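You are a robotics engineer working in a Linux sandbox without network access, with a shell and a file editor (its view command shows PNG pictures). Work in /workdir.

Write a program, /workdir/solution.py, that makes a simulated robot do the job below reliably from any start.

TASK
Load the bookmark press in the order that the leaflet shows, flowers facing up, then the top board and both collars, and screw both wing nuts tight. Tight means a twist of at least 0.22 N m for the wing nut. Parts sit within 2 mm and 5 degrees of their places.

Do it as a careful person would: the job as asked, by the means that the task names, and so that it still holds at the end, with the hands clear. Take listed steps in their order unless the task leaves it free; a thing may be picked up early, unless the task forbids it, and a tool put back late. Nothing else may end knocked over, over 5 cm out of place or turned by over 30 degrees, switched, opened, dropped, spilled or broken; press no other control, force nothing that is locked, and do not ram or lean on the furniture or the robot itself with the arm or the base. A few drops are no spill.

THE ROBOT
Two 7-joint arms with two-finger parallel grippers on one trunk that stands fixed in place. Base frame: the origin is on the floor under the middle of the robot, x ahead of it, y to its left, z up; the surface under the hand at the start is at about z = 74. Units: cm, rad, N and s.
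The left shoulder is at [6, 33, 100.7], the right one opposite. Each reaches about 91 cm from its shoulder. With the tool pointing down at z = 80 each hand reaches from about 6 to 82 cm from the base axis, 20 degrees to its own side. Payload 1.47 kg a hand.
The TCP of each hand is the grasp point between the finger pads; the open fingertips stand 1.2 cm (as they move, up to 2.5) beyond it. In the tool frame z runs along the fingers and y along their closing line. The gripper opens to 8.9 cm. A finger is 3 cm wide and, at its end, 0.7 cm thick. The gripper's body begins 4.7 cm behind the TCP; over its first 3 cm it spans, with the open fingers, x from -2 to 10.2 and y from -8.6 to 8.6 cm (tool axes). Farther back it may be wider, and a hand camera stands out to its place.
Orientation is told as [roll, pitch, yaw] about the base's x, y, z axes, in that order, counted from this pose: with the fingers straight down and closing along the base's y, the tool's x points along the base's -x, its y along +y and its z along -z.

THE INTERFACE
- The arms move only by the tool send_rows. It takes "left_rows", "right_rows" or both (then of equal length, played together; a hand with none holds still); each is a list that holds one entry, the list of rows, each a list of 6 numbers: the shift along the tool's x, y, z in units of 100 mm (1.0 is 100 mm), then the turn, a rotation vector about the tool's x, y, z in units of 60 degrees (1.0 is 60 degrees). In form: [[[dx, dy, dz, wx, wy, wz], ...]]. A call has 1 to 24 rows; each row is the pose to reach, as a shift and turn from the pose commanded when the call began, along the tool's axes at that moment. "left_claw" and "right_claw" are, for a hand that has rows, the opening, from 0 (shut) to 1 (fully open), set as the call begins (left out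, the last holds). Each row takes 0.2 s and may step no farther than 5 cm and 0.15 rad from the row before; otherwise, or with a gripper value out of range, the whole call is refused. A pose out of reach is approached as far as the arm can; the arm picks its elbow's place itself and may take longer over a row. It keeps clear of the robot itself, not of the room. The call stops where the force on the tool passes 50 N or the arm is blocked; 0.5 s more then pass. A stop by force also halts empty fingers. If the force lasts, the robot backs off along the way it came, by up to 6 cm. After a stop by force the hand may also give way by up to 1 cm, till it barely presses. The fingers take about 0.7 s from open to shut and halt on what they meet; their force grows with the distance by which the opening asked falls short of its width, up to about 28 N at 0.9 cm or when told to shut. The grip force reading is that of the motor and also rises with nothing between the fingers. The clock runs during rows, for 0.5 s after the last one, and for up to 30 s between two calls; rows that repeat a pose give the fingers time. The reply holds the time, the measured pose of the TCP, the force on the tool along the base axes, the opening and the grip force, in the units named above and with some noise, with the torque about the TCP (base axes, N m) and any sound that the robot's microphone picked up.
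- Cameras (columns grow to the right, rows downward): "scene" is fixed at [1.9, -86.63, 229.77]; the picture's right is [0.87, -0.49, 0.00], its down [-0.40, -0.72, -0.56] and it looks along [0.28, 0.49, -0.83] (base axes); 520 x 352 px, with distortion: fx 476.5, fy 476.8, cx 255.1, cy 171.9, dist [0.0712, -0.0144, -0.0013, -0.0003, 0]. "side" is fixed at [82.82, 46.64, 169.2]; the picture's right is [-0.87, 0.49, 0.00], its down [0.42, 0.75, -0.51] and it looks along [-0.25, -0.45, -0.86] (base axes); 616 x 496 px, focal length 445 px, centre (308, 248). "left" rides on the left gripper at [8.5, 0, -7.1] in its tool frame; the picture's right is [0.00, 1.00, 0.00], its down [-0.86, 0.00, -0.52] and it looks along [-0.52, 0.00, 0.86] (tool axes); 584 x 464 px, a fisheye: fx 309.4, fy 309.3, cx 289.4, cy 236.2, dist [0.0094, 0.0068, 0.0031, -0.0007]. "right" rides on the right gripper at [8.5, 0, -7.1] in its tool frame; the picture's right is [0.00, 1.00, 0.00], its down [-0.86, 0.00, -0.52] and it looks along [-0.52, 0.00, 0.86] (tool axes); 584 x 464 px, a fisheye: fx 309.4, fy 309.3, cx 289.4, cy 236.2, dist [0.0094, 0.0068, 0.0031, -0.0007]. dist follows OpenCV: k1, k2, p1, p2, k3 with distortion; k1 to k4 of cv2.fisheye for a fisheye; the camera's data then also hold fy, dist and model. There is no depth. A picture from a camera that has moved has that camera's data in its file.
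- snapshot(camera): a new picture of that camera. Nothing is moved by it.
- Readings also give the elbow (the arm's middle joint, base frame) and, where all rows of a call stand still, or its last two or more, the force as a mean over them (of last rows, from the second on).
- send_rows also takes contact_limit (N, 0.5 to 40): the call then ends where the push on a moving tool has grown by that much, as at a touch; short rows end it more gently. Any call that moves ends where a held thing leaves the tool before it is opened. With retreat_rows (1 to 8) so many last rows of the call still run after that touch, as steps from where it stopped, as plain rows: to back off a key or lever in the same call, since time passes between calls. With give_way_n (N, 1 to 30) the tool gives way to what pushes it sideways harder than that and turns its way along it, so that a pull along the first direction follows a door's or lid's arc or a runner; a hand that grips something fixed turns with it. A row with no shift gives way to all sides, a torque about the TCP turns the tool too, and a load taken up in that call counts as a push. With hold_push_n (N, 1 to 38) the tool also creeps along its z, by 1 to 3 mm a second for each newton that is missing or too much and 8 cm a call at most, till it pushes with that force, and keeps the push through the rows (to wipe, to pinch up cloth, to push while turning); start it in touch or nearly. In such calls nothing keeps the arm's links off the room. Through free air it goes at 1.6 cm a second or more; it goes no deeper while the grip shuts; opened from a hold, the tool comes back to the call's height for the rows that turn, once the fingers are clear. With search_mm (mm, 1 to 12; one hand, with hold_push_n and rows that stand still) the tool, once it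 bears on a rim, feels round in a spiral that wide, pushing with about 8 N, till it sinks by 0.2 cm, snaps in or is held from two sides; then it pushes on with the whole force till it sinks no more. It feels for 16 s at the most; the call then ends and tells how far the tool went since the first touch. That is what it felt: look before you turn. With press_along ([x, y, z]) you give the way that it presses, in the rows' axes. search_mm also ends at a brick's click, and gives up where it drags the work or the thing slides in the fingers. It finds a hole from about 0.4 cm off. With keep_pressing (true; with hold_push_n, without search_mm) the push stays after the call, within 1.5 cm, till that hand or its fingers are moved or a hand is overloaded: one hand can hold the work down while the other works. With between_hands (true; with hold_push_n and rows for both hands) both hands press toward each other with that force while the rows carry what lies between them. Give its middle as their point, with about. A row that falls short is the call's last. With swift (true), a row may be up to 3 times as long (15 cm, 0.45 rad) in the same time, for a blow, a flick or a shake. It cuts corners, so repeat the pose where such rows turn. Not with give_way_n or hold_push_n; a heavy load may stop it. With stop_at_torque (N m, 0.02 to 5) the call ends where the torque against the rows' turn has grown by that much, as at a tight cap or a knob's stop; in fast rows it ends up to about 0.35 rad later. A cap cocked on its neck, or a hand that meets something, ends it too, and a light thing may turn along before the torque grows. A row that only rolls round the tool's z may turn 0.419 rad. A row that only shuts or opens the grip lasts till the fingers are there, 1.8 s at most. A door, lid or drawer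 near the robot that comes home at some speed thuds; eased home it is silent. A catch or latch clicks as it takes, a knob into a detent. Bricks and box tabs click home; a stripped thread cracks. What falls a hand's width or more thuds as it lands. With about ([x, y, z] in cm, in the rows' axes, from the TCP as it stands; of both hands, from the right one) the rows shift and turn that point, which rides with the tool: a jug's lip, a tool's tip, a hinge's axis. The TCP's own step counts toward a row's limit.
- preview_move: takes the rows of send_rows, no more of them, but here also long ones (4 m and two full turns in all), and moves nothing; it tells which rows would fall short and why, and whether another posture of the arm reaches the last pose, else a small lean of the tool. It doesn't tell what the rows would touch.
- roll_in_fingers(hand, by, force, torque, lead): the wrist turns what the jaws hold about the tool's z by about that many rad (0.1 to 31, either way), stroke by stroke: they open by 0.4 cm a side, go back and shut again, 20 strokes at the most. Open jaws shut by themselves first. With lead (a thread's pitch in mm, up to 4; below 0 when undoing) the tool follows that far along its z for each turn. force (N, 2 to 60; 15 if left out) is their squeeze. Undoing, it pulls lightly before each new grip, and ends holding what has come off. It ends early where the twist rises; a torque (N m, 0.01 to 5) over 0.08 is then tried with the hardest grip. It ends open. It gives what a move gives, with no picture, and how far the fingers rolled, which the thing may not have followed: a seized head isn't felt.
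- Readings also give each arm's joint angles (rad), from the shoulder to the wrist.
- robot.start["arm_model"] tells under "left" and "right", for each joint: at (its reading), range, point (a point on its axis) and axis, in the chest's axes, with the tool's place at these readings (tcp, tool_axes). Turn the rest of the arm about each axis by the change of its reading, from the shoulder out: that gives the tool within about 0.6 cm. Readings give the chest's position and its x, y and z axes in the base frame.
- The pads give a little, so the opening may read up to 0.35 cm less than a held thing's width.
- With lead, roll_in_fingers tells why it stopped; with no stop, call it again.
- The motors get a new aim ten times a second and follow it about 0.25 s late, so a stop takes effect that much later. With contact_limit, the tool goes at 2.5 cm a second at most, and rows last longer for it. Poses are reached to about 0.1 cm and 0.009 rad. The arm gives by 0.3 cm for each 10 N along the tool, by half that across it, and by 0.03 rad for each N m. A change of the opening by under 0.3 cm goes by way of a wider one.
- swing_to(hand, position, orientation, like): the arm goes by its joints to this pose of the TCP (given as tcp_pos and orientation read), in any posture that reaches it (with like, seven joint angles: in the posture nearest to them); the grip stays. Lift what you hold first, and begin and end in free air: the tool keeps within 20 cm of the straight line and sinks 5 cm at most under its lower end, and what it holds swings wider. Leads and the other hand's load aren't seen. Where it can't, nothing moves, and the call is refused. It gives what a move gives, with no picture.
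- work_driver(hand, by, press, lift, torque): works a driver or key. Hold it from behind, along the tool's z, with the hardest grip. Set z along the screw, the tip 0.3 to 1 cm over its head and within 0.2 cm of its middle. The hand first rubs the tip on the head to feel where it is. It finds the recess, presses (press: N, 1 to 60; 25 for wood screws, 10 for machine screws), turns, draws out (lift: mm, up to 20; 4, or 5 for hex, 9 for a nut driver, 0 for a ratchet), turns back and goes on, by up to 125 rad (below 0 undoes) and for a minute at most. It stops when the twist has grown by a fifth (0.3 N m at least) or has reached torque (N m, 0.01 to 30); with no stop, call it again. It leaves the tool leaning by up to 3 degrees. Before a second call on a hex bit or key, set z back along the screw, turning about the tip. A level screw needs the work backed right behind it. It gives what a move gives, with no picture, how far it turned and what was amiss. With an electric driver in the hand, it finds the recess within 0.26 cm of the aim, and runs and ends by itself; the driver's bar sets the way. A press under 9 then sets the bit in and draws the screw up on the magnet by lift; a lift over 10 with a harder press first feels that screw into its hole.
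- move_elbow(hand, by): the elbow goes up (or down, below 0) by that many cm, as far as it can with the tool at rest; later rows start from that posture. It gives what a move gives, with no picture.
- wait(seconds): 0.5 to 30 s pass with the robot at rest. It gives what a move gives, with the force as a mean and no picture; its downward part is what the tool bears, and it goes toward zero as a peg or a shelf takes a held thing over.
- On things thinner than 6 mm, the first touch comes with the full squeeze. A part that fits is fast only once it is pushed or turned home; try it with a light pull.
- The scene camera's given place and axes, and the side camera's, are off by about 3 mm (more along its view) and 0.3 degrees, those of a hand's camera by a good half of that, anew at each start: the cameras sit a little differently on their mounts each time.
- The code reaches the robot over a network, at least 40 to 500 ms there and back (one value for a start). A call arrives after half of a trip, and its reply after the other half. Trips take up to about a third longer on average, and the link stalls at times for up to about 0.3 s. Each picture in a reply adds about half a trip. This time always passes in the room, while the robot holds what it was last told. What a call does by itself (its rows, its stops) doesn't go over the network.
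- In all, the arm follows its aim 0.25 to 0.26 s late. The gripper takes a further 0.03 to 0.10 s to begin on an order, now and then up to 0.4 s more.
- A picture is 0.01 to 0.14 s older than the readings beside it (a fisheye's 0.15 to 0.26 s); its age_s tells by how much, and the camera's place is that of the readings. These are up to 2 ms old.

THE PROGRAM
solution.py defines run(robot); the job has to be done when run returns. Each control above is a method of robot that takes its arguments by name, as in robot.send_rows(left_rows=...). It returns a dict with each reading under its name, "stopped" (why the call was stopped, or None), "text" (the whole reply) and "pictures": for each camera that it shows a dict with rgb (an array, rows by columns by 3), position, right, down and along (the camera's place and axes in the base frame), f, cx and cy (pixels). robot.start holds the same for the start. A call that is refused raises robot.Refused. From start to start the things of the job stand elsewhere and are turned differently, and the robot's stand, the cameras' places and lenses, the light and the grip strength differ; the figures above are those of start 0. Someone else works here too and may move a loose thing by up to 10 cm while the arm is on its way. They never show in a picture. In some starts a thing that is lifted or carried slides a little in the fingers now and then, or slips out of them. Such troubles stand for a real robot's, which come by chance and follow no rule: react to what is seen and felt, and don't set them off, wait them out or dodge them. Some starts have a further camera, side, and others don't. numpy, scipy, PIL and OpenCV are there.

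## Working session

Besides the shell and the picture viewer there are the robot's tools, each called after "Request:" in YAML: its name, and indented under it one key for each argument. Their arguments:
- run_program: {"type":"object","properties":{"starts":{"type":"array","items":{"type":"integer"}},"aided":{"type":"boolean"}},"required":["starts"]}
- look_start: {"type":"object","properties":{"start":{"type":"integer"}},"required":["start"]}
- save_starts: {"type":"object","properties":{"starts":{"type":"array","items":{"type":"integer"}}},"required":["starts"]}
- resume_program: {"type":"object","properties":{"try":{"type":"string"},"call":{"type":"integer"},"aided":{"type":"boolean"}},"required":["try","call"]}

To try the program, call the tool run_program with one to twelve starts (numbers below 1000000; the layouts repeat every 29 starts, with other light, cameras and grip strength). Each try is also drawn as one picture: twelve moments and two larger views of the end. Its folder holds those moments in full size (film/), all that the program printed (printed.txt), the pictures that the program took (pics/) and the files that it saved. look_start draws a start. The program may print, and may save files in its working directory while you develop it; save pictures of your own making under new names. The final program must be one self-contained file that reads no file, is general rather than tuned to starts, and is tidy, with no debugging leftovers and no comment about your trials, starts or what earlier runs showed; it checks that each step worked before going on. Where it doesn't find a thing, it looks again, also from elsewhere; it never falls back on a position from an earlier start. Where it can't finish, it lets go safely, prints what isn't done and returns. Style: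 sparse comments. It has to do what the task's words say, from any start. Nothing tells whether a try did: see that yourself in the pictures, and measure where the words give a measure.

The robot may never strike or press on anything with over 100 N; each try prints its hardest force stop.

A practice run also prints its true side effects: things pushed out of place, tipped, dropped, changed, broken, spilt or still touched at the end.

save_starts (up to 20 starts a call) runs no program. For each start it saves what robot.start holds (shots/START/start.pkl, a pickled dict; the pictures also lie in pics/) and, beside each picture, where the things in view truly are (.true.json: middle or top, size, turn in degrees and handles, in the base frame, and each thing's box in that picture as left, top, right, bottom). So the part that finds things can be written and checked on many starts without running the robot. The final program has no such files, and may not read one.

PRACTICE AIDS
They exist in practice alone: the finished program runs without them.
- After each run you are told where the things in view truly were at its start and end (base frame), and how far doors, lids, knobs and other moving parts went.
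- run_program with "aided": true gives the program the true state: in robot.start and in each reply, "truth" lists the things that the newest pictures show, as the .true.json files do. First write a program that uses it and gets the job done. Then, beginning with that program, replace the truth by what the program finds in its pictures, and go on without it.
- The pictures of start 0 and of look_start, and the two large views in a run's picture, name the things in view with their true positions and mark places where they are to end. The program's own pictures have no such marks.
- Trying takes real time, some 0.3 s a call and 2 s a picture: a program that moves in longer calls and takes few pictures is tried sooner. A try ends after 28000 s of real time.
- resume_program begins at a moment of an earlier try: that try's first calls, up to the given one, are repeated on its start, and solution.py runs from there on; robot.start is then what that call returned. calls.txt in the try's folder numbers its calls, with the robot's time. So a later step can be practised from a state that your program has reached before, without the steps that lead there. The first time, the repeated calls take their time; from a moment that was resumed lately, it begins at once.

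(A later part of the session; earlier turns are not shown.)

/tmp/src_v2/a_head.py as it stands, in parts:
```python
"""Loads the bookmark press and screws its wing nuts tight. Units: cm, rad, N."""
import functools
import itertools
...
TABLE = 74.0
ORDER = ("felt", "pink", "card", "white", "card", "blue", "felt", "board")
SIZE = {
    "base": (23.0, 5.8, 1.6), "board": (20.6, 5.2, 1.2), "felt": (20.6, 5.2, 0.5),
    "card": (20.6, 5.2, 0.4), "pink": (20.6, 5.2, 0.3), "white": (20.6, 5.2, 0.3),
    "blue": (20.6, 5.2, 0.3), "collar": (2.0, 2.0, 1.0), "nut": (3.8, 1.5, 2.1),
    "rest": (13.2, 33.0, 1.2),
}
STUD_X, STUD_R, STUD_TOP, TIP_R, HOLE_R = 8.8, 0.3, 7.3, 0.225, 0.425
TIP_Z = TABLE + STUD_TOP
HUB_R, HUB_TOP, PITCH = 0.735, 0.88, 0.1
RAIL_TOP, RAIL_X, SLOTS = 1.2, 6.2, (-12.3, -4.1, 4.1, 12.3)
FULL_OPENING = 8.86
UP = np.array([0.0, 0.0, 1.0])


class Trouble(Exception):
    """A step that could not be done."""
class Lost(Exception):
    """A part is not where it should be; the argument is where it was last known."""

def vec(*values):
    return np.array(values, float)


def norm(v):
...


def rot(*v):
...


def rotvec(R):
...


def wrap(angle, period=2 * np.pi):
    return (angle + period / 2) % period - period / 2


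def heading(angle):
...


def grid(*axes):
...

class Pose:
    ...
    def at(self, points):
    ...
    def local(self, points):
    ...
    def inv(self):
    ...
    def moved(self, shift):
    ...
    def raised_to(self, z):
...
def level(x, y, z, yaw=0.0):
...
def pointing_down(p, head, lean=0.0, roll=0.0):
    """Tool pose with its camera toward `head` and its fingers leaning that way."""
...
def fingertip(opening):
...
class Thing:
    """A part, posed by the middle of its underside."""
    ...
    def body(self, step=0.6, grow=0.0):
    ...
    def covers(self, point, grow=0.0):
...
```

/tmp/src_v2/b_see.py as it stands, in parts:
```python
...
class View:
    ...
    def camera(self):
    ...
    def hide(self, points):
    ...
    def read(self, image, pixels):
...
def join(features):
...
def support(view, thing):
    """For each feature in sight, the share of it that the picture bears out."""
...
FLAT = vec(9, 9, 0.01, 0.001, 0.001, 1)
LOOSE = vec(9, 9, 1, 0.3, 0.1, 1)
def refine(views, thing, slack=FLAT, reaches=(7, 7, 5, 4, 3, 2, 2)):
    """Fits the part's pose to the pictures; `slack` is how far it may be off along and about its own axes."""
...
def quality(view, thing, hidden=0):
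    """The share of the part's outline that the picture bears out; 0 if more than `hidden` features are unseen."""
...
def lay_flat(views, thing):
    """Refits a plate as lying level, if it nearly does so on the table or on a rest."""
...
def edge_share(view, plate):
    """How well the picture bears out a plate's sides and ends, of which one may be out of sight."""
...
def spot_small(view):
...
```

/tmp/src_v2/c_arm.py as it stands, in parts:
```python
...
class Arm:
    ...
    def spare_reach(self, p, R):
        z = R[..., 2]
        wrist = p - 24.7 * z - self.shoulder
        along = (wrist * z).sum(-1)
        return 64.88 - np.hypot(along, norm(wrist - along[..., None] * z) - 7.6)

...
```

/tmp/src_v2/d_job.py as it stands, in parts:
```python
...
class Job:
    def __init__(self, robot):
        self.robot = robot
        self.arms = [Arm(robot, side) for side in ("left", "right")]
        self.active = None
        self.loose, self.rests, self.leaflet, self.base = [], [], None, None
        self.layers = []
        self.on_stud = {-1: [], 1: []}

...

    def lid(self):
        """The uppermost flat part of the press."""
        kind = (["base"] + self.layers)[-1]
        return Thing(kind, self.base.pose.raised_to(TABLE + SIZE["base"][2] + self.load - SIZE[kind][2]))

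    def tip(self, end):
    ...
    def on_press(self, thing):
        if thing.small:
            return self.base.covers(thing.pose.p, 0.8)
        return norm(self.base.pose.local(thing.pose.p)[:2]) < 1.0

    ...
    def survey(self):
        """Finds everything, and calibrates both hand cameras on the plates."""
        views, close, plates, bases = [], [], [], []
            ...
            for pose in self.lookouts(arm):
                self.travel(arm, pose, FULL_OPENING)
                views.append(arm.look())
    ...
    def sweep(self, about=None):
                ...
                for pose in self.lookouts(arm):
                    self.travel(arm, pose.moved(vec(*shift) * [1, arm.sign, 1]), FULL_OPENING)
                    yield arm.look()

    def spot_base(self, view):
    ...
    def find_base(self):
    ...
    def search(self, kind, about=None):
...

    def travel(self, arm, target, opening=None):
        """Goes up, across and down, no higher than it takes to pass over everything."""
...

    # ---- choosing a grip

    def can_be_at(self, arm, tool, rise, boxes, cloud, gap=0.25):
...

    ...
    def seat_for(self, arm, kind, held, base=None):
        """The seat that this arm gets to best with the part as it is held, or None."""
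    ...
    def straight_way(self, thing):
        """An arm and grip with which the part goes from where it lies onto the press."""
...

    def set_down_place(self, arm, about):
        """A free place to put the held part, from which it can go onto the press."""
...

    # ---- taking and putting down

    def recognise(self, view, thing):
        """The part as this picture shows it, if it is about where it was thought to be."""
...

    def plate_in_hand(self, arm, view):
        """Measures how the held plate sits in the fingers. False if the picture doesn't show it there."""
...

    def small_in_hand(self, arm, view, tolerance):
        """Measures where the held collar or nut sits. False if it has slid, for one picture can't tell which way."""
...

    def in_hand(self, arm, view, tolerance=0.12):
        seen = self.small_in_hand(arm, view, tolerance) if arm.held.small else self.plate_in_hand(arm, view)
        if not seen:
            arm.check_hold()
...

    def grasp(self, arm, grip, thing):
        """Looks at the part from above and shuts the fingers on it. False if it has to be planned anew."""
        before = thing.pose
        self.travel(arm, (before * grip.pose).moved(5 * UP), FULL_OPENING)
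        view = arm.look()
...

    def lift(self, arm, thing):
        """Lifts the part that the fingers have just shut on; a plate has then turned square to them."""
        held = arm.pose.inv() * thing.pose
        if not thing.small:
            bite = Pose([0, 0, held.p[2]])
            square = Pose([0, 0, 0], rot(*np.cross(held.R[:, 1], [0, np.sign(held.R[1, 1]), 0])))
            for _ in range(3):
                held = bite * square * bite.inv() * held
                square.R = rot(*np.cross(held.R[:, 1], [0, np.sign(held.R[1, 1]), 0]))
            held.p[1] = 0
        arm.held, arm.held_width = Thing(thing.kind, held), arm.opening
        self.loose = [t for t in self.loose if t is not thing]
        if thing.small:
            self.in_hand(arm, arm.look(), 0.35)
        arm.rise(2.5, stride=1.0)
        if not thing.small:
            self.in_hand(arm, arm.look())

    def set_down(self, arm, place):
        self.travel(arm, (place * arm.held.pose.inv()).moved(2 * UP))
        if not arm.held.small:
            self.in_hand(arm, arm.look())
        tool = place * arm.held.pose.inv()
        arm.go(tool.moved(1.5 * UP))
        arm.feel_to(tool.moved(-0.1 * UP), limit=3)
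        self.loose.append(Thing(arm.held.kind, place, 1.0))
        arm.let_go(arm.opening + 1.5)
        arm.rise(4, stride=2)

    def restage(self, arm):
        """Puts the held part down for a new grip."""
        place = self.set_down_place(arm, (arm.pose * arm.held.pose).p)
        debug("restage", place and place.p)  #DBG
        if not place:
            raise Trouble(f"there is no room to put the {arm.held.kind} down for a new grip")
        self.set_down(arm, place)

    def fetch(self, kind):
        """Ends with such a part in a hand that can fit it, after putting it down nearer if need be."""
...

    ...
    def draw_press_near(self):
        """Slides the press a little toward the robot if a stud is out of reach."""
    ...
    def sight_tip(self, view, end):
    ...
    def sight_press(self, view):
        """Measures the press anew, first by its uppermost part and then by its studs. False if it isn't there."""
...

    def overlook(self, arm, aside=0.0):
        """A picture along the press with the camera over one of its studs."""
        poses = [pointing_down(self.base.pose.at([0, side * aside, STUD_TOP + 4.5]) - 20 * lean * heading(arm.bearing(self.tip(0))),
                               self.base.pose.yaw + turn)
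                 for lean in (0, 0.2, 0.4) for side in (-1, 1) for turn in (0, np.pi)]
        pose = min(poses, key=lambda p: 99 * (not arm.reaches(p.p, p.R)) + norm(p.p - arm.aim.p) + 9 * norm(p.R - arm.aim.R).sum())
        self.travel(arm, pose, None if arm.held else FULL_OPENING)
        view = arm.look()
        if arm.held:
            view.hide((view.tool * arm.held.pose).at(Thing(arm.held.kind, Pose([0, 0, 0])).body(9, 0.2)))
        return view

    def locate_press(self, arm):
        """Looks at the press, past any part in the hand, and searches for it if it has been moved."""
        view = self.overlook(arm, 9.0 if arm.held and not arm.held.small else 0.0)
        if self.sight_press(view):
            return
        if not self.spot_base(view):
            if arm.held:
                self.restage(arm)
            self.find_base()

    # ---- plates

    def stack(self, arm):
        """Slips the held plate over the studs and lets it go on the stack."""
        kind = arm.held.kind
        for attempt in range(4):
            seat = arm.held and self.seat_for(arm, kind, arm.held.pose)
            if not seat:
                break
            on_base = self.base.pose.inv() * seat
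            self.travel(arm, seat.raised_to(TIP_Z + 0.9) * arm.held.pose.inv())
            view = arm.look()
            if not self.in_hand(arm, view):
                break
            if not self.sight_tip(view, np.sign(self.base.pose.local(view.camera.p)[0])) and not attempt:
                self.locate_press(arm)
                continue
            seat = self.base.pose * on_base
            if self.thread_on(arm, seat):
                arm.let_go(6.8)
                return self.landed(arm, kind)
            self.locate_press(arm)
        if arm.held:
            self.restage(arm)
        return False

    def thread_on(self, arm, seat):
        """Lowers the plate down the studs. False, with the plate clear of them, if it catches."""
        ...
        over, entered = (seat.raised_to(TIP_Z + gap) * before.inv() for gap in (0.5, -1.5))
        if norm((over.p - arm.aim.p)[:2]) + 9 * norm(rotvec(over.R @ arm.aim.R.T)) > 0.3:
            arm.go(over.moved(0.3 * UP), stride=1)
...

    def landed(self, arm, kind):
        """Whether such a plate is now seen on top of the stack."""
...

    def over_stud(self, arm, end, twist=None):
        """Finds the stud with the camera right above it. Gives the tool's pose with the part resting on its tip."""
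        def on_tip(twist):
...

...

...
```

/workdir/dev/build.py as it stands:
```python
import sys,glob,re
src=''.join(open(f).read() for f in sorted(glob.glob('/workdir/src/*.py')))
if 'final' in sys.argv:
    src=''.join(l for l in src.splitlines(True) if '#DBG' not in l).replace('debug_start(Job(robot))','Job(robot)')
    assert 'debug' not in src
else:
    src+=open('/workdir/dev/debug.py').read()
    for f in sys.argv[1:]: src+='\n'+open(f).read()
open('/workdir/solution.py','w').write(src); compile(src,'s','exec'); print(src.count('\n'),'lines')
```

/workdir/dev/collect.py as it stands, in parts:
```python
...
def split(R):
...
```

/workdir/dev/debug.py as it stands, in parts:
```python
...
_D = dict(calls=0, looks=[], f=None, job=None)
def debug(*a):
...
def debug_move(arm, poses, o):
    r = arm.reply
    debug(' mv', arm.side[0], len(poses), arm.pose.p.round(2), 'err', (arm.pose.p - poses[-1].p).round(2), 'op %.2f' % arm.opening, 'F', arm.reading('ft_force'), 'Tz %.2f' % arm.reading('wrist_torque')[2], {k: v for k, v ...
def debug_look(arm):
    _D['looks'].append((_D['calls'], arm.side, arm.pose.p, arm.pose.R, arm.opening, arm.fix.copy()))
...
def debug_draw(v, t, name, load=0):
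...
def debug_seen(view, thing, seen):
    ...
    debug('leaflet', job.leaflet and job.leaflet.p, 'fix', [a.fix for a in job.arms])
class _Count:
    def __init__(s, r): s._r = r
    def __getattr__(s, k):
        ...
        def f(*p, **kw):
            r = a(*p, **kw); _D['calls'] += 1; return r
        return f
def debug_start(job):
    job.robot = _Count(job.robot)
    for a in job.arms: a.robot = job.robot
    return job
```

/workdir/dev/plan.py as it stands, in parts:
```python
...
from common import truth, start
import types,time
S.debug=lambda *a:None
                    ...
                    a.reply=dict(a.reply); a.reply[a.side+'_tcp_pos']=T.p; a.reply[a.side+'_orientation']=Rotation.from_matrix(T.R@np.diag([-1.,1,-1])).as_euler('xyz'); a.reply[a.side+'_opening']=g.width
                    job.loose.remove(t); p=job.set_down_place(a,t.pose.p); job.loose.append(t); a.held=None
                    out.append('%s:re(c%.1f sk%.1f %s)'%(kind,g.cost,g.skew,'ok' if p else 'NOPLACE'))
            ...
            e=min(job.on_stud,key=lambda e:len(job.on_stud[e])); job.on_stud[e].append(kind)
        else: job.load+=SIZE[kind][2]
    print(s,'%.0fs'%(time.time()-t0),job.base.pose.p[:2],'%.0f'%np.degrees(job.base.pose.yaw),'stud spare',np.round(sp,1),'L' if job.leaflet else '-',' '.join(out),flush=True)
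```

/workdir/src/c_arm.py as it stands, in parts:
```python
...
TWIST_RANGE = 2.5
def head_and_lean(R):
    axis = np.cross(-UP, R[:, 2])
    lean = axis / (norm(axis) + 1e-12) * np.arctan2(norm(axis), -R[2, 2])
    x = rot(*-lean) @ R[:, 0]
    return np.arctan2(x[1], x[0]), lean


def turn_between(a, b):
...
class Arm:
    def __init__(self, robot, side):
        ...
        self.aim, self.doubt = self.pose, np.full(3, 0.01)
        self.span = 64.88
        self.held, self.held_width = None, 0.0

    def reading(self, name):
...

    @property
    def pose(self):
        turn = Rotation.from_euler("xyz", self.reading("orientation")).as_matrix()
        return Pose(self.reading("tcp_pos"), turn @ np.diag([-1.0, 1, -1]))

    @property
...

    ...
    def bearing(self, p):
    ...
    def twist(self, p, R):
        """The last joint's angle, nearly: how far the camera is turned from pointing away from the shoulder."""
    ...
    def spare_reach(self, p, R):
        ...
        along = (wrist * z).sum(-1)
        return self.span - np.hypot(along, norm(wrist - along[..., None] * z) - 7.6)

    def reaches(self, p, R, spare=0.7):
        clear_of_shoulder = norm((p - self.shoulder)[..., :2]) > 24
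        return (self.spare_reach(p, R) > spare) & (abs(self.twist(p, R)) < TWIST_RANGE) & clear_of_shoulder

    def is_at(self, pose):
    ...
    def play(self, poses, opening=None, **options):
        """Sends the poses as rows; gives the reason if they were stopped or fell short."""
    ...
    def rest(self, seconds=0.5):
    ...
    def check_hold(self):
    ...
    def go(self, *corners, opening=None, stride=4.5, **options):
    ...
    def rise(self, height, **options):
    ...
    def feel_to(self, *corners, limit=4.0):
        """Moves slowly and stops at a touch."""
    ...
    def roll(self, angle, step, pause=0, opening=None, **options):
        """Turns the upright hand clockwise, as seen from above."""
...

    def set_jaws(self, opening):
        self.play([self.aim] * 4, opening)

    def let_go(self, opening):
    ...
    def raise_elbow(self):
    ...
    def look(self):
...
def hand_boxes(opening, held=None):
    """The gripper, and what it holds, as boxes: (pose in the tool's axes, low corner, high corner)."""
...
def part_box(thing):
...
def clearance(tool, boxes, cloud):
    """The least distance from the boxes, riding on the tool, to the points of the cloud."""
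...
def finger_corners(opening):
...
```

```bash
cd /workdir; python - <<'EOF'
p='src/c_arm.py'; s=open(p).read()
s=s.replace("        self.span = 64.88\n","        self.dead_ends = []\n").replace("return self.span - np.hypot","return 64.88 - np.hypot")
s=s.replace('''        clear_of_shoulder = norm((p - self.shoulder)[..., :2]) > 24
        return (self.spare_reach(p, R) > spare) & (abs(self.twist(p, R)) < TWIST_RANGE) & clear_of_shoulder
''','''        possible = (self.spare_reach(p, R) > spare) & (abs(self.twist(p, R)) < TWIST_RANGE)
        for pose in self.dead_ends:
            possible &= (norm(p - pose.p) > 4) | ((R * pose.R).sum((-2, -1)) < 2.9)
        return possible & (norm((p - self.shoulder)[..., :2]) > 24)
''')
s=s.replace('''    def set_jaws(self, opening):''','''    def wriggle(self):
        """Rubs what it holds round in small circles, pressing lightly, so that it finds its way onto a stud."""
        shifts = [0.17 * np.sin(np.pi * t) * heading(8 * np.pi * t) for t in np.linspace(0, 1, 24)]
        self.play([self.aim.moved(shift) for shift in shifts], hold_push_n=2.5)

    def set_jaws(self, opening):''')
open(p,'w').write(s)

p='src/a_head.py'; s=open(p).read()
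s=s.replace('''def vec(*values):''','''class Unreached(Exception):
    """An arm did not get to a pose that was thought to be within its reach."""


def vec(*values):''')
s=s.replace("FULL_OPENING = 8.86\n","FULL_OPENING = 8.86\nTIGHT = 0.35\n")
open(p,'w').write(s)

p='src/d_job.py'; s=open(p).read()
def sub(a,b,new):
    global s
    i=s.index(a); j=s.index(b,i) if b else len(s)
    s=s[:i]+new+s[j:]
s=s.replace("self.travel(arm, pose, FULL_OPENING)","self.travel(arm, pose)").replace("* [1, arm.sign, 1]), FULL_OPENING)","* [1, arm.sign, 1]))")
s=s.replace('''    def lid(self):''','''    @property
    def top(self):
        return TABLE + SIZE["base"][2] + self.load

    def lid(self):''').replace('raised_to(TABLE + SIZE["base"][2] + self.load - SIZE[kind][2])','raised_to(self.top - SIZE[kind][2])')
s=s.replace('''        return norm(self.base.pose.local(thing.pose.p)[:2]) < 1.0''','''        return norm(self.base.pose.local(thing.pose.p)[:2]) < 1.0 and thing.pose.p[2] < self.top + 0.5''')
sub("    def travel(self","    # ---- choosing",'''    def route(self, arm, target):
        """The corners of a way up, across and down, no higher than it takes to pass over everything."""
        start, cloud = arm.aim, self.cloud()
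        boxes = hand_boxes(arm.opening if arm.held else FULL_OPENING, arm.held)
        best = (-1, None)
        for back, z in itertools.product((0, 10), min(start.p[2], target.p[2]) + np.arange(0, 20, 1.5)):
            ends = [pose.raised_to(max(z, pose.p[2])) for pose in (start, target)]
            if back:
                ends[1:1] = [end.moved(-back * heading(arm.bearing(end.p))) for end in ends]
            way = [pose for a, b in zip(ends, ends[1:]) for pose in [a] + arm.steps(a, b, 1.5)]
            gap = min(clearance(pose, boxes, cloud) for pose in way)
            gap = min(gap, min(pose.at(finger_corners(arm.opening))[:, 2].min() for pose in way) - TABLE)
            best = max(best, (gap, ends), key=lambda b: b[0])
            if gap > 1.1:
                break
        corners = [start]
        for corner in best[1]:
            if min(norm(corner.p - other.p) + turn_between(corner, other) for other in (corners[-1], target)) > 0.01:
                corners.append(corner)
        return corners[1:] + [target]

    def travel(self, arm, target):
        """Sends the other arm home and brings this one to the target, an empty hand open. False if it falls short."""
        if self.active not in (None, arm):
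            self.travel(self.active, self.active.home)
        self.active = arm
        for again in (False, True):
            if again:
                arm.rise(3)
            if again or arm.elbow_sag > 0.7:
                arm.raise_elbow()
            if not arm.go(*self.route(arm, target), opening=None if arm.held else FULL_OPENING):
                return True
        return False

    def arrive(self, arm, target):
        if not self.travel(arm, target):
            arm.dead_ends.append(target)
            raise Unreached

''')
sub("    def set_down_place","    # ---- taking and",'''    def free_places(self, arm):
        """The places at which the held part can be put down, the nearest first."""
        held, cloud, now = arm.held, self.cloud(), arm.pose * arm.held.pose
        places = [level(*spot) for spot in grid(np.arange(38, 74, 3), np.arange(-45, 46, 3), [TABLE], np.arange(12) * np.pi / 6)]
        if not held.small:
            places += [rest.pose * level(0, y, RAIL_TOP, yaw) for rest in self.rests for y in SLOTS for yaw in (0, np.pi)]
        places.sort(key=lambda at: norm(at.p - now.p) + 4 * abs(wrap(at.yaw - now.yaw)) - 12 * (at.p[2] > TABLE))
        room, hand = [part_box(Thing(held.kind, Pose([0, 0, 0])))], hand_boxes(arm.opening + 1.5)
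        for place in places:
            tool = place * held.pose.inv()
            near = min(norm((place.p - other.shoulder)[:2]) for other in self.arms) < 69
            if not (near and arm.reaches(tool.p, tool.R) and Thing(held.kind, place).body(9)[:, 0].min() > 35):
                continue
            lift, gap = (0.3, 0.15) if place.p[2] > TABLE else (0, 1.5)
            if clearance(place.moved(lift * UP), room, cloud) > gap and self.can_be_at(arm, tool.moved(0.3 * UP), 4, hand, cloud):
                yield place

''')
sub("    def recognise","    def plate_in_hand",'''    def recognise(self, arm, thing):
        """The part as the hand's camera shows it, if it is about where it was thought to be."""
        views, reaches = [arm.look()], (12, 9, 7, 5, 4, 3, 2, 2)
        if thing.small:
            found = [t for t in spot_small(views[0]) if t.kind == thing.kind and norm(t.pose.p - thing.pose.p) < 2]
            return refine(views, found[0]) if found else None
        if thing is self.base:
            return self.base if self.sight_press(views[0]) else None
        seen = lay_flat(views, refine(views, thing, LOOSE, reaches))
        if seen.pose.tilt > 0.01 and edge_share(views[0], seen) > 0.5:
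            here, across = arm.aim, heading(seen.pose.yaw + np.pi / 2)
            self.travel(arm, here.moved(4 * UP + 5 * across * np.sign(across @ (arm.shoulder - here.p))))
            views.append(arm.look())
            self.arrive(arm, here)
            fits = [lay_flat(views, refine(views, guess, LOOSE, reaches)) for guess in (thing, seen)]
            seen = max(fits, key=lambda fit: sum(edge_share(view, fit) for view in views))
        debug_seen(views[0], thing, seen)  #DBG
        return seen if quality(views[0], seen, hidden=1) > 0.75 and min(support(views[0], seen).values()) > 0.25 else None

''')
sub("    def small_in_hand","    def grasp",'''    def small_in_hand(self, arm, view, first=False):
        """Measures where the held collar or nut sits. False if it has slid, for one picture can't tell which way."""
        guess = Thing(arm.held.kind, view.tool * arm.held.pose)
        fit = refine([view], guess, vec(0.3, 0.3, 0.005, 0.001, 0.001, 0.1), (6, 5, 4, 3, 2, 2))
        change = fit.pose.p - guess.pose.p
        steady = norm(change) < (0.35 if first else 0.16) and support(view, fit).get(0, 0) > 0.6
        debug("small", fit.kind, arm.held.pose.p, (view.tool.inv() * fit.pose).p, support(view, fit), steady)  #DBG
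        if steady:
            arm.held.pose = view.tool.inv() * fit.pose.moved(0 * change if first else -0.5 * change)
        else:  #DBG
            debug_draw(view, fit, "small")  #DBG
        return steady

    def in_hand(self, arm, view):
        seen = self.small_in_hand(arm, view) if arm.held.small else self.plate_in_hand(arm, view)
        if not seen:
            arm.check_hold()
        return seen

''')
sub("        self.travel(arm, (before * grip.pose)","        if not seen:",'''        self.arrive(arm, (before * grip.pose).moved(5 * UP))
        seen = self.recognise(arm, thing)
''')
sub("    def lift(self","    def fetch",'''    def lift(self, arm, thing):
        """Lifts the part that the fingers have just shut on; they have centred it, and turned a plate square to them."""
        held = arm.pose.inv() * thing.pose
        if not thing.small:
            bite, across = Pose([0, 0, held.p[2]]), held.R[:, 1] * np.sign(held.R[1, 1])
            held = bite * Pose([0, 0, 0], rot_onto(across, vec(0, 1, 0))) * bite.inv() * held
        held.p[1] = 0
        arm.held, arm.held_width = Thing(thing.kind, held), arm.opening
        self.loose = [t for t in self.loose if t is not thing]
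        if thing.small:
            self.small_in_hand(arm, arm.look(), first=True)
        on_studs = any(thing.covers(self.tip(end)) for end in (-1, 1))
        arm.rise(TIP_Z + 3 - thing.pose.p[2] if on_studs else 2.5, stride=1.0)
        if not thing.small:
            self.in_hand(arm, arm.look())

    def set_down(self, arm, place):
        self.arrive(arm, (place * arm.held.pose.inv()).moved(2 * UP))
        if not arm.held.small:
            self.in_hand(arm, arm.look())
        tool = place * arm.held.pose.inv()
        arm.go(tool.moved(1.5 * UP))
        arm.feel_to(tool.moved(-0.1 * UP), limit=3)
        self.loose.append(Thing(arm.held.kind, place, 1.0))
        arm.let_go(arm.opening + 1.5)
        arm.rise(4, stride=2)

    def restage(self, arm):
        """Puts the held part down, if it can be at a place from which it goes straight onto the press."""
        handy = (place for place in itertools.islice(self.free_places(arm), 300) if self.straight_way(Thing(arm.held.kind, place)))
        place = next(handy, None) or next(self.free_places(arm), None)
        debug("restage", place and place.p)  #DBG
        if not place:
            raise Trouble(f"there is no room to put the {arm.held.kind} down")
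        self.set_down(arm, place)

''')
sub("    def overlook","    # ---- plates",'''    def overlook(self, arm, aside=0.0):
        """A picture along the press, with the camera over one of its studs or that far to the side."""
        poses = []
        for back, side, turn in grid([0, 4, 8], [-aside, aside], [0, np.pi]):
            p = self.base.pose.at([0.3 * aside * np.cos(turn), side, STUD_TOP + 4.5 + 0.5 * aside])
            poses.append(pointing_down(p - back * heading(arm.bearing(p)), self.base.pose.yaw + turn))
        self.travel(arm, min(poses, key=lambda pose: 99 * (not arm.reaches(pose.p, pose.R))
                             + norm(pose.p - arm.aim.p) + 20 * turn_between(pose, arm.aim)))
        view = arm.look()
        if arm.held:
            view.hide(Thing(arm.held.kind, view.tool * arm.held.pose).body(9, 0.2))
        return view

    def locate_press(self, arm):
        """Looks at the press, past any part in the hand, and searches for it if it has been moved."""
        view = self.overlook(arm, 12.0 if arm.held and not arm.held.small else 0.0)
        if not (self.sight_press(view) or self.spot_base(view)):
            if arm.held:
                self.restage(arm)
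            self.find_base()

''')
sub("    def stack(self","    def thread_on",'''    def stack(self, arm):
        """Slips the held plate over the studs and lets it go on the stack. False if it needs a new grip."""
        kind, located = arm.held.kind, False
        for _ in range(6):
            seat = arm.held and self.seat_for(arm, kind, arm.held.pose)
            if not seat:
                break
            on_base, before = self.base.pose.inv() * seat, arm.held.pose
            self.arrive(arm, seat.raised_to(TIP_Z + 0.9) * before.inv())
            view = arm.look()
            if not self.in_hand(arm, view):
                break
            if norm(arm.held.pose.p - before.p) > 0.25 or turn_between(arm.held.pose, before) > 0.03:
                continue
            aligned = self.sight_tip(view, np.sign(self.base.pose.local(view.camera.p)[0])) or located
            if aligned and self.thread_on(arm, self.base.pose * on_base):
                arm.let_go(6.8)
                if not self.landed(arm, kind):
                    raise Lost(seat.p)
                return True
            self.locate_press(arm)
            located = True
        return False

''')
s=s.replace("9 * norm(rotvec(over.R @ arm.aim.R.T)) > 0.3","9 * turn_between(over, arm.aim) > 0.3")
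sub("    def over_stud",None,'''    def on_tip(self, arm, end, twist, held):
        """The upright tool's pose when the part that it holds at `held` rests on the stud's tip."""
        R = pointing_down(self.tip(end), arm.bearing(self.tip(end)) + twist).R
        return Pose(self.tip(end) - R @ held, R)

    def look_at_stud(self, arm, end):
        tool = self.on_tip(arm, end, 0.0, vec(7.5, 0, 4.1))
        self.arrive(arm, tool)
        return arm.look()

    def touch_stud(self, arm, end, twist, depth):
        """Lowers the held part onto the stud, by `depth` at most. Gives the tool's pose at the tip, or None."""
        for _ in range(3):
            if not arm.held or not self.can_fit(arm, end):
                break
            view = self.look_at_stud(arm, end)
            if not self.in_hand(arm, view):
                break
            if not self.sight_tip(view, end):
                self.locate_press(arm)
                continue
            tool = self.on_tip(arm, end, twist, arm.held.pose.p)
            arm.go(tool.moved(1.3 * UP), tool.moved(0.5 * UP), stride=2)
            if not self.in_hand(arm, arm.look()):
                break
            tool = self.on_tip(arm, end, twist, arm.held.pose.p)
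            arm.feel_to(tool.moved(0.3 * UP), tool.moved(-depth * UP), limit=3)
            debug("touch", arm.held.kind, arm.pose.p - tool.p)  #DBG
            if arm.pose.p[2] > tool.p[2] - 0.12:
                arm.wriggle()
                debug("wriggled", arm.pose.p - tool.p)  #DBG
            return tool
        return None

    def can_fit(self, arm, end):
        tool = self.on_tip(arm, end, 0.0, vec(0, 0, 4))
        return arm.reaches(tool.p, tool.R, 0.3)

    def free_stud(self, arm):
        """The stud that the held part is to go on."""
        seat = self.seat_for(arm, arm.held.kind, arm.held.pose)
        return seat and int(np.sign(self.base.pose.local(seat.p)[0]))

    def stud_is_at(self, end, p):
        """The press slides with a part that is on its stud."""
        self.base.pose = self.base.pose.moved((p - self.tip(end)) * [1, 1, 0])

    def fit_collar(self, arm):
        end, depth = self.free_stud(arm), TIP_Z - self.top
        for _ in range(4):
            tool = end and self.touch_stud(arm, end, 0.0, depth + 0.1)
            if not tool:
                break
            if 0.3 < tool.p[2] - arm.pose.p[2] < depth - 0.2:
                arm.feel_to(arm.aim.raised_to(tool.p[2] - depth - 0.1), limit=3)
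            if tool.p[2] - arm.pose.p[2] > depth - 0.6:
                self.stud_is_at(end, arm.pose.at(arm.held.pose.p))
                arm.let_go(4)
                if not self.collar_landed(arm, end):
                    raise Lost(self.tip(end))
                return True
            arm.go(tool.moved(1.3 * UP), stride=1)
        return False

    def collar_landed(self, arm, end):
        """Whether a collar is now seen round the stud."""
        arm.go(arm.aim.raised_to(TIP_Z + 4.1))
        for _ in range(2):
            view = self.look_at_stud(arm, end)
            found = self.sight_tip(view, end)
            seat = self.base.pose * Pose([end * STUD_X, 0, self.top - TABLE])
            collar = refine([view], Thing("collar", seat), FLAT, (5, 4, 3, 2, 2))
            debug("collar landed", found, collar.pose.p - seat.p, support(view, collar))  #DBG
            if found and norm(collar.pose.p - seat.p) < 0.25 and support(view, collar).get(0, 0) > 0.6:
                self.on_stud[end].append("collar")
                return True
            debug_draw(view, collar, "collar")  #DBG
            self.locate_press(arm)
        return False

    def fit_nut(self, arm):
        """Starts the held nut on a stud, where it has caught when half a turn draws it down, and screws it tight."""
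        end = self.free_stud(arm)
        for _ in range(4):
            tool = end and self.touch_stud(arm, end, np.pi / 2, 0.5)
            if not tool:
                break
            arm.roll(np.pi, 0.14, hold_push_n=4, stop_at_torque=0.15)
            debug("nut sunk", arm.pose.p - tool.p)  #DBG
            if 0.13 < tool.p[2] - arm.pose.p[2] < 0.6:
                nut, arm.held = Thing("nut", arm.pose * arm.held.pose), None
                self.on_stud[end].append("nut")
                self.screw_down(arm, end, nut)
                return True
            arm.roll(-np.pi, 0.14)
            arm.go(tool.moved(1.3 * UP), stride=1)
        return False

    def take_wings(self, arm, end, nut):
        """Lets go of the nut, turns back if the wrist needs room, and shuts the fingers on the wings, just over the hub."""
        arm.go(arm.aim.raised_to(arm.pose.p[2] + 0.05))
        arm.roll(-np.pi * (arm.twist(arm.aim.p, arm.aim.R) < -0.7), 0.41, pause=3, opening=5.0)
        view = arm.look()
        seen = refine([view], nut, vec(0.3, 0.3, 0.005, 0.001, 0.001, 0.3), (7, 6, 5, 4, 3, 2, 2))
        debug("nutfit", seen.pose.p, seen.pose.p - nut.pose.p, "dyaw", wrap(seen.pose.yaw - nut.pose.yaw, np.pi), support(view, seen))  #DBG
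        debug_lid(self, view)  #DBG
        if support(view, seen).get(0, 0) > 0.6:
            nut.pose = seen.pose
        self.stud_is_at(end, nut.pose.p)
        head = arm.aim.yaw + wrap(nut.pose.yaw - arm.aim.yaw, np.pi)
        arm.go(pointing_down(nut.pose.p + (HUB_TOP + fingertip(0.3) + 0.15) * UP, head))
        arm.set_jaws(0)
        if not 0.05 < arm.opening < 0.6:
            raise Trouble("a wing nut has not stayed on its stud")

    def screw_down(self, arm, end, nut):
        pass

    # ---- all of it

    def fell_into_place(self, kind, where):
        ends = [end for end in (-1, 1) if norm((where - self.tip(end))[:2]) < 1 and not self.on_stud[end]]
        if kind == "collar":
            return any(self.collar_landed(self.active, end) for end in ends)
        return kind != "nut" and norm((where - self.base.pose.p)[:2]) < 1 and self.landed(self.active, kind)

    def install(self, kind):
        fit = {"collar": self.fit_collar, "nut": self.fit_nut}.get(kind, self.stack)
        for _ in range(8):
            try:
                if self.active.held:
                    self.restage(self.active)
                self.draw_press_near()
                if fit(self.fetch(kind)):
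                    debug("DONE", kind)  #DBG
                    return
            except Unreached:
                debug("UNREACHED", kind)  #DBG
                continue
            except Lost as lost:
                debug("LOST", kind, lost.args[0])  #DBG
                if self.fell_into_place(kind, lost.args[0]):
                    return
                self.search(kind, lost.args[0])
        raise Trouble(f"the {kind} would not go on")

    def withdraw(self):
        """Puts down what is still held and takes the hand away."""
        arm = self.active
        with contextlib.suppress(Trouble, Lost, Unreached):
            if arm.held:
                self.restage(arm)
        if not arm.held:
            arm.set_jaws(max(arm.opening, 5.0))
            arm.rise(4)
        self.travel(arm, arm.home)


def run(robot):
    job = debug_start(Job(robot))
    steps = list(ORDER + ("collar", "collar", "nut", "nut"))
    try:
        job.survey()
        while steps:
            job.install(steps[0])
            steps.pop(0)
    except (Trouble, Unreached, robot.Refused) as trouble:
        print(f"Not done: {', '.join(steps)} ({trouble})")
    job.withdraw()
''')
open(p,'w').write(s)

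p='src/a_head.py'; s=open(p).read()
s=s.replace("import functools","import contextlib\nimport functools")
s=s.replace('''def wrap(angle''','''def rot_onto(a, b):
    """The least rotation that takes the unit vector a to b."""
    axis = np.cross(a, b)
    return rot(*axis / (norm(axis) + 1e-12) * np.arctan2(norm(axis), a @ b))


def wrap(angle''')
open(p,'w').write(s)
p='src/c_arm.py'; s=open(p).read()
s=s.replace('''    axis = np.cross(-UP, R[:, 2])
    lean = axis / (norm(axis) + 1e-12) * np.arctan2(norm(axis), -R[2, 2])
    x = rot(*-lean) @ R[:, 0]
    return np.arctan2(x[1], x[0]), lean
''','''    lean = rot_onto(-UP, R[:, 2])
    x = lean.T @ R[:, 0]
    return np.arctan2(x[1], x[0]), rotvec(lean)
''')
open(p,'w').write(s)
EOF
cat > dev/x_tight.py <<'EOF'
def screw_down(self, arm, end, nut):
    """experiment"""
    limit = (0.35, 0.5, 0.7, 1.0)[int(abs(self.robot.start['left_tcp_pos'][0]) * 100 + len(self.on_stud[-end])) % 4] if len(self.on_stud[-end]) == 2 else 0.35
    debug('LIMIT', limit)
    def turned(a):
        t = (a - arm.pose.yaw + .3) % (2 * np.pi) - .3
        nut.pose = level(*nut.pose.p[:2], nut.pose.p[2] - PITCH * t / 2 / np.pi, arm.pose.yaw)
        return t
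    def hub(): return arm.pose.p[2] - fingertip(arm.opening) - HUB_TOP
    for k in range(24):
        self.take_wings(arm, end, nut)
        if nut.pose.p[2] < self.top + 1.0 + 0.07: break
        a = arm.pose.yaw
        st = arm.roll(min(np.pi, arm.twist(arm.aim.p, arm.aim.R) + 2.4), 0.14, hold_push_n=8, stop_at_torque=0.08)
        debug('STROKE', k, 'turned', turned(a), 'z', nut.pose.p[2], 'by hand', hub(), st and 'STOP')
        if st: break
    total = 0; T = 0
    for k in range(90):
        if arm.twist(arm.aim.p, arm.aim.R) < -1.9:
            self.take_wings(arm, end, nut)
        a = arm.pose.yaw
        arm.roll(0.06 if T > 0.09 else 0.25, 0.03, 4 * (arm.reading('ft_force')[2] < 15), hold_push_n=25)
        arm.rest(); total += turned(a); T = arm.reading('wrist_torque')[2]
        debug('TIGHT', k, 'total', total, 'T', arm.reading('wrist_torque'), arm.reading('ft_force'), 'z', nut.pose.p[2], 'by hand', hub(), 'op', arm.opening)
        if T > 0.09: debug_lid(self, arm.look())
        if T > limit: break
    arm.go(arm.aim.raised_to(arm.pose.p[2] + 0.05)); arm.set_jaws(5); arm.rise(4); self.locate_press(arm)
Job.screw_down = screw_down
EOF
python - <<'EOF'
p='/workdir/dev/debug.py'; s=open(p).read()
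s=s.replace("'Tz %.2f' % arm.reading('wrist_torque')[2],","'Tz %.2f' % arm.reading('wrist_torque')[2], 'sag %.2f' % arm.elbow_sag, 'J7 %.2f' % arm.reading('joint angles')[6],")
s=s.replace("r['stopped'] or '',","(r['stopped'] or '')[:90],")
s=s.replace("class _Count:","""def debug_lid(job, view):
    lid = refine([view], job.lid(), FLAT, (12, 9, 7, 5, 4, 3, 2, 2)); debug('  lidyaw', np.degrees(lid.pose.yaw), lid.pose.p, support(view, lid))
class _Count:""")
s=s.replace("            r = a(*p, **kw); _D['calls'] += 1; return r","""            r = a(*p, **kw); _D['calls'] += 1
            t = r.get('text', '')
            for l in t.split('\\n'):
                if any(w in l for w in ('sound', 'heard', 'thud', 'click', 'crack', 'short')): debug('TEXT', l[:250])
            return r""")
s=s.replace(", {k: v for k, v in r.items() if 'sound' in k or 'hear' in k} or [l for l in r['text'].split('\\n') if 'sound' in l or 'heard' in l] or '')",")")
open(p,'w').write(s)
p='/workdir/dev/plan.py'; s=open(p).read()
s=s.replace("job.load+=SIZE[kind][2]","job.layers.append(kind)").replace("p=job.set_down_place(a,t.pose.p)","p=next((q for q in itertools.islice(job.free_places(a),300) if job.straight_way(Thing(kind,q))),None)").replace("import types,time","import types,time,itertools")
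open(p,'w').write(s)
EOF
python dev/build.py dev/x_tight.py; time python dev/plan.py 0 6 7 22; grep -n "def debug_move" -A3 dev/debug.py
```

```text
1583 lines
0 15s [45.9  0.6] -161 stud spare [15.  27.2] - collar:re(c2.0 sk0.0 ok) nut:re(c2.0 sk0.0 ok)
6 1s [37.9  9. ] 33 stud spare [33.2 27.5] - board:re(c4.3 sk0.4 ok) nut:re(c0.4 sk0.0 ok)
7 1s [57.7  8.8] 155 stud spare [ 5.8 23.1] - board:re(c4.5 sk0.2 ok) collar:re(c2.0 sk0.0 ok) nut:re(c0.4 sk0.0 ok)
22 1s [67.8  8.5] -94 stud spare [7.3 2.4] - pink:c1.1 card:c1.1 felt:re(c3.2 sk0.0 ok) board:re(c9.0 sk-0.6 ok) nut:re(c3.4 sk0.2 ok)
13:def debug_move(arm, poses, o):
14-    r = arm.reply
15-    debug(' mv', arm.side[0], len(poses), arm.pose.p.round(2), 'err', (arm.pose.p - poses[-1].p).round(2), 'op %.2f' % arm.opening, 'F', arm.reading('ft_force'), 'Tz %.2f' % arm.reading('wrist_torque')[2], 'sag %.2f' % arm.elbow_sag, 'J7 %.2f' % arm.reading('joint angles')[6], {k: v for k, v in o.items()} or '', (r['stopped'] or '')[:90])
16-def debug_look(arm):
real	0m18.780s
user	0m17.710s
sys	0m1.081s
```

```bash
cd /workdir; sed -i 's/        self.active = None/        self.active = self.arms[0]/; s/if self.active not in (None, arm):/if self.active is not arm:/' src/d_job.py; python dev/build.py dev/x_tight.py
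```

```text
1583 lines
```

Request:
run_program:
  starts: [42,43,44]

```text
start 42: the program ran to its end; ended at 368 s after 170 calls; force stops 0; side effects: none; picture: runs/014_start42/film.png
truly, at the start (base frame, cm): press base middle [59.6, -2.4, 77.6], turned 25.0 degrees; felt pad middle [71.6, 24.0, 75.4], turned -80.0 degrees; pink blotter middle [57.9, -35.8, 75.3], turned -79.0 degrees; corrugated card middle [55.5, 21.2, 75.4], turned -80.0 degrees; white blotter middle [63.6, 22.6, 75.3], turned -80.0 degrees; corrugated card middle [66.0, -34.2, 75.4], turned -79.0 degrees; blue blotter middle [49.9, -37.3, 75.3], turned -79.0 degrees; felt pad middle [74.0, -32.7, 75.4], turned -79.0 degrees; top board middle [86.8, 31.8, 74.9], turned -97.0 degrees; brass collar middle [57.1, -15.8, 74.5], turned 166.0 degrees; brass collar middle [85.3, -7.5, 74.5], turned -33.0 degrees; wing nut middle [77.0, 8.0, 75.0], turned 160.0 degrees; wing nut middle [74.9, -12.8, 75.0], turned 157.0 degrees; layer rest middle [62.0, -35.0, 74.6], turned -79.0 degrees
truly, at the end (base frame, cm): press base middle [59.6, -2.4, 77.6], turned 25.0 degrees; felt pad middle [62.0, 4.2, 75.7], turned 22.0 degrees; pink blotter middle [59.6, -2.4, 76.2], turned 24.0 degrees; corrugated card middle [59.7, -2.5, 77.3], turned 25.0 degrees; white blotter middle [59.6, -2.4, 76.9], turned 24.0 degrees; corrugated card middle [59.6, -2.4, 76.6], turned 24.0 degrees; blue blotter middle [59.6, -2.6, 77.6], turned 25.0 degrees; felt pad middle [59.7, -2.5, 75.8], turned 24.0 degrees; top board middle [86.8, 31.8, 74.9], turned -97.0 degrees; brass collar middle [57.1, -15.8, 74.5], turned 166.0 degrees; brass collar middle [85.3, -7.5, 74.5], turned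 -33.0 degrees; wing nut middle [77.0, 8.0, 75.0], turned 160.0 degrees; wing nut middle [74.9, -12.8, 75.0], turned 157.0 degrees
Not done: felt, board, collar, collar, nut, nut (the felt lies where no grip gets it)

start 43: the program ran to its end; ended at 633 s after 316 calls; force stops 0; side effects: none; picture: runs/014_start43/film.png
truly, at the start (base frame, cm): press base middle [46.8, -13.2, 77.6], turned 9.0 degrees; felt pad middle [65.0, 22.9, 75.4], turned -86.0 degrees; pink blotter middle [55.6, -30.4, 75.3], turned -93.0 degrees; corrugated card middle [48.7, 21.7, 75.4], turned -86.0 degrees; white blotter middle [56.8, 22.3, 75.3], turned -86.0 degrees; corrugated card middle [63.8, -30.9, 75.4], turned -93.0 degrees; blue blotter middle [47.4, -30.0, 75.3], turned -93.0 degrees; felt pad middle [72.0, -31.3, 75.4], turned -93.0 degrees; top board middle [86.5, 26.4, 74.9], turned 177.0 degrees; brass collar middle [57.3, 8.8, 74.5], turned 47.0 degrees; brass collar middle [58.8, -5.6, 74.5], turned -87.0 degrees; wing nut middle [70.3, 0.9, 75.0], turned 31.0 degrees; wing nut middle [41.9, 0.7, 75.0], turned 69.0 degrees; layer rest middle [59.7, -30.7, 74.6], turned -93.0 degrees; layer rest middle [60.9, 22.6, 74.6], turned -86.0 degrees
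truly, at the end (base frame, cm): press base middle [45.9, -12.3, 77.6], turned 14.0 degrees; felt pad middle [45.8, -12.3, 78.0], turned 14.0 degrees; pink blotter middle [45.8, -12.3, 76.2], turned -166.0 degrees; corrugated card middle [45.9, -12.2, 77.3], turned 14.0 degrees; white blotter middle [45.8, -12.3, 76.9], turned 14.0 degrees; corrugated card middle [45.8, -12.3, 76.6], turned -166.0 degrees; blue blotter middle [45.8, -12.2, 77.6], turned -166.0 degrees; felt pad middle [45.8, -12.3, 75.8], turned -166.0 degrees; top board middle [45.7, -12.2, 78.9], turned -166.0 degrees; brass collar middle [54.4, -10.1, 80.0], turned 31.0 degrees; brass collar middle [37.3, -14.3, 80.0], turned -155.0 degrees; wing nut middle [70.3, 0.9, 75.0], turned 31.0 degrees; wing nut middle [37.3, -14.4, 81.6], turned 1.0 degrees
Not done: nut, nut (a wing nut has not stayed on its stud)

start 44: the program ran to its end; ended at 728 s after 333 calls; force stops 0; side effects: none; picture: runs/014_start44/film.png
truly, at the start (base frame, cm): press base middle [38.3, -4.0, 77.6], turned -177.0 degrees; felt pad middle [61.3, 23.3, 75.4], turned -105.0 degrees; pink blotter middle [52.2, -33.9, 75.3], turned -91.0 degrees; corrugated card middle [45.4, 27.5, 75.4], turned -105.0 degrees; white blotter middle [53.4, 25.4, 75.3], turned -105.0 degrees; corrugated card middle [60.4, -34.0, 75.4], turned -91.0 degrees; blue blotter middle [44.0, -33.7, 75.3], turned -91.0 degrees; felt pad middle [68.6, -34.2, 75.4], turned -91.0 degrees; top board middle [69.2, 21.2, 75.8], turned -105.0 degrees; brass collar middle [55.8, -2.7, 74.5], turned -76.0 degrees; brass collar middle [70.9, -16.2, 74.5], turned -137.0 degrees; wing nut middle [48.9, 7.2, 75.0], turned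 60.0 degrees; wing nut middle [63.0, -8.1, 75.0], turned 124.0 degrees; layer rest middle [57.3, 24.3, 74.6], turned -105.0 degrees; layer rest middle [56.3, -33.9, 74.6], turned -91.0 degrees
truly, at the end (base frame, cm): press base middle [37.7, -4.0, 77.6], turned -179.0 degrees; felt pad middle [37.7, -4.0, 78.0], turned -179.0 degrees; pink blotter middle [37.5, -4.1, 76.2], turned -178.0 degrees; corrugated card middle [37.7, -4.1, 77.3], turned -179.0 degrees; white blotter middle [37.8, -4.1, 76.9], turned -179.0 degrees; corrugated card middle [37.6, -4.1, 76.6], turned -178.0 degrees; blue blotter middle [37.7, -4.1, 77.6], turned -179.0 degrees; felt pad middle [37.5, -4.1, 75.8], turned -178.0 degrees; top board middle [37.7, -4.1, 78.9], turned -179.0 degrees; brass collar middle [28.8, -4.3, 80.0], turned -111.0 degrees; brass collar middle [46.4, -3.9, 80.0], turned -126.0 degrees; wing nut middle [48.9, 7.2, 75.0], turned 60.0 degrees; wing nut middle [28.9, -4.2, 81.5], turned -66.0 degrees; layer rest middle [56.3, -33.9, 74.6], turned -91.0 degrees
Not done: nut, nut (a wing nut has not stayed on its stud)
```

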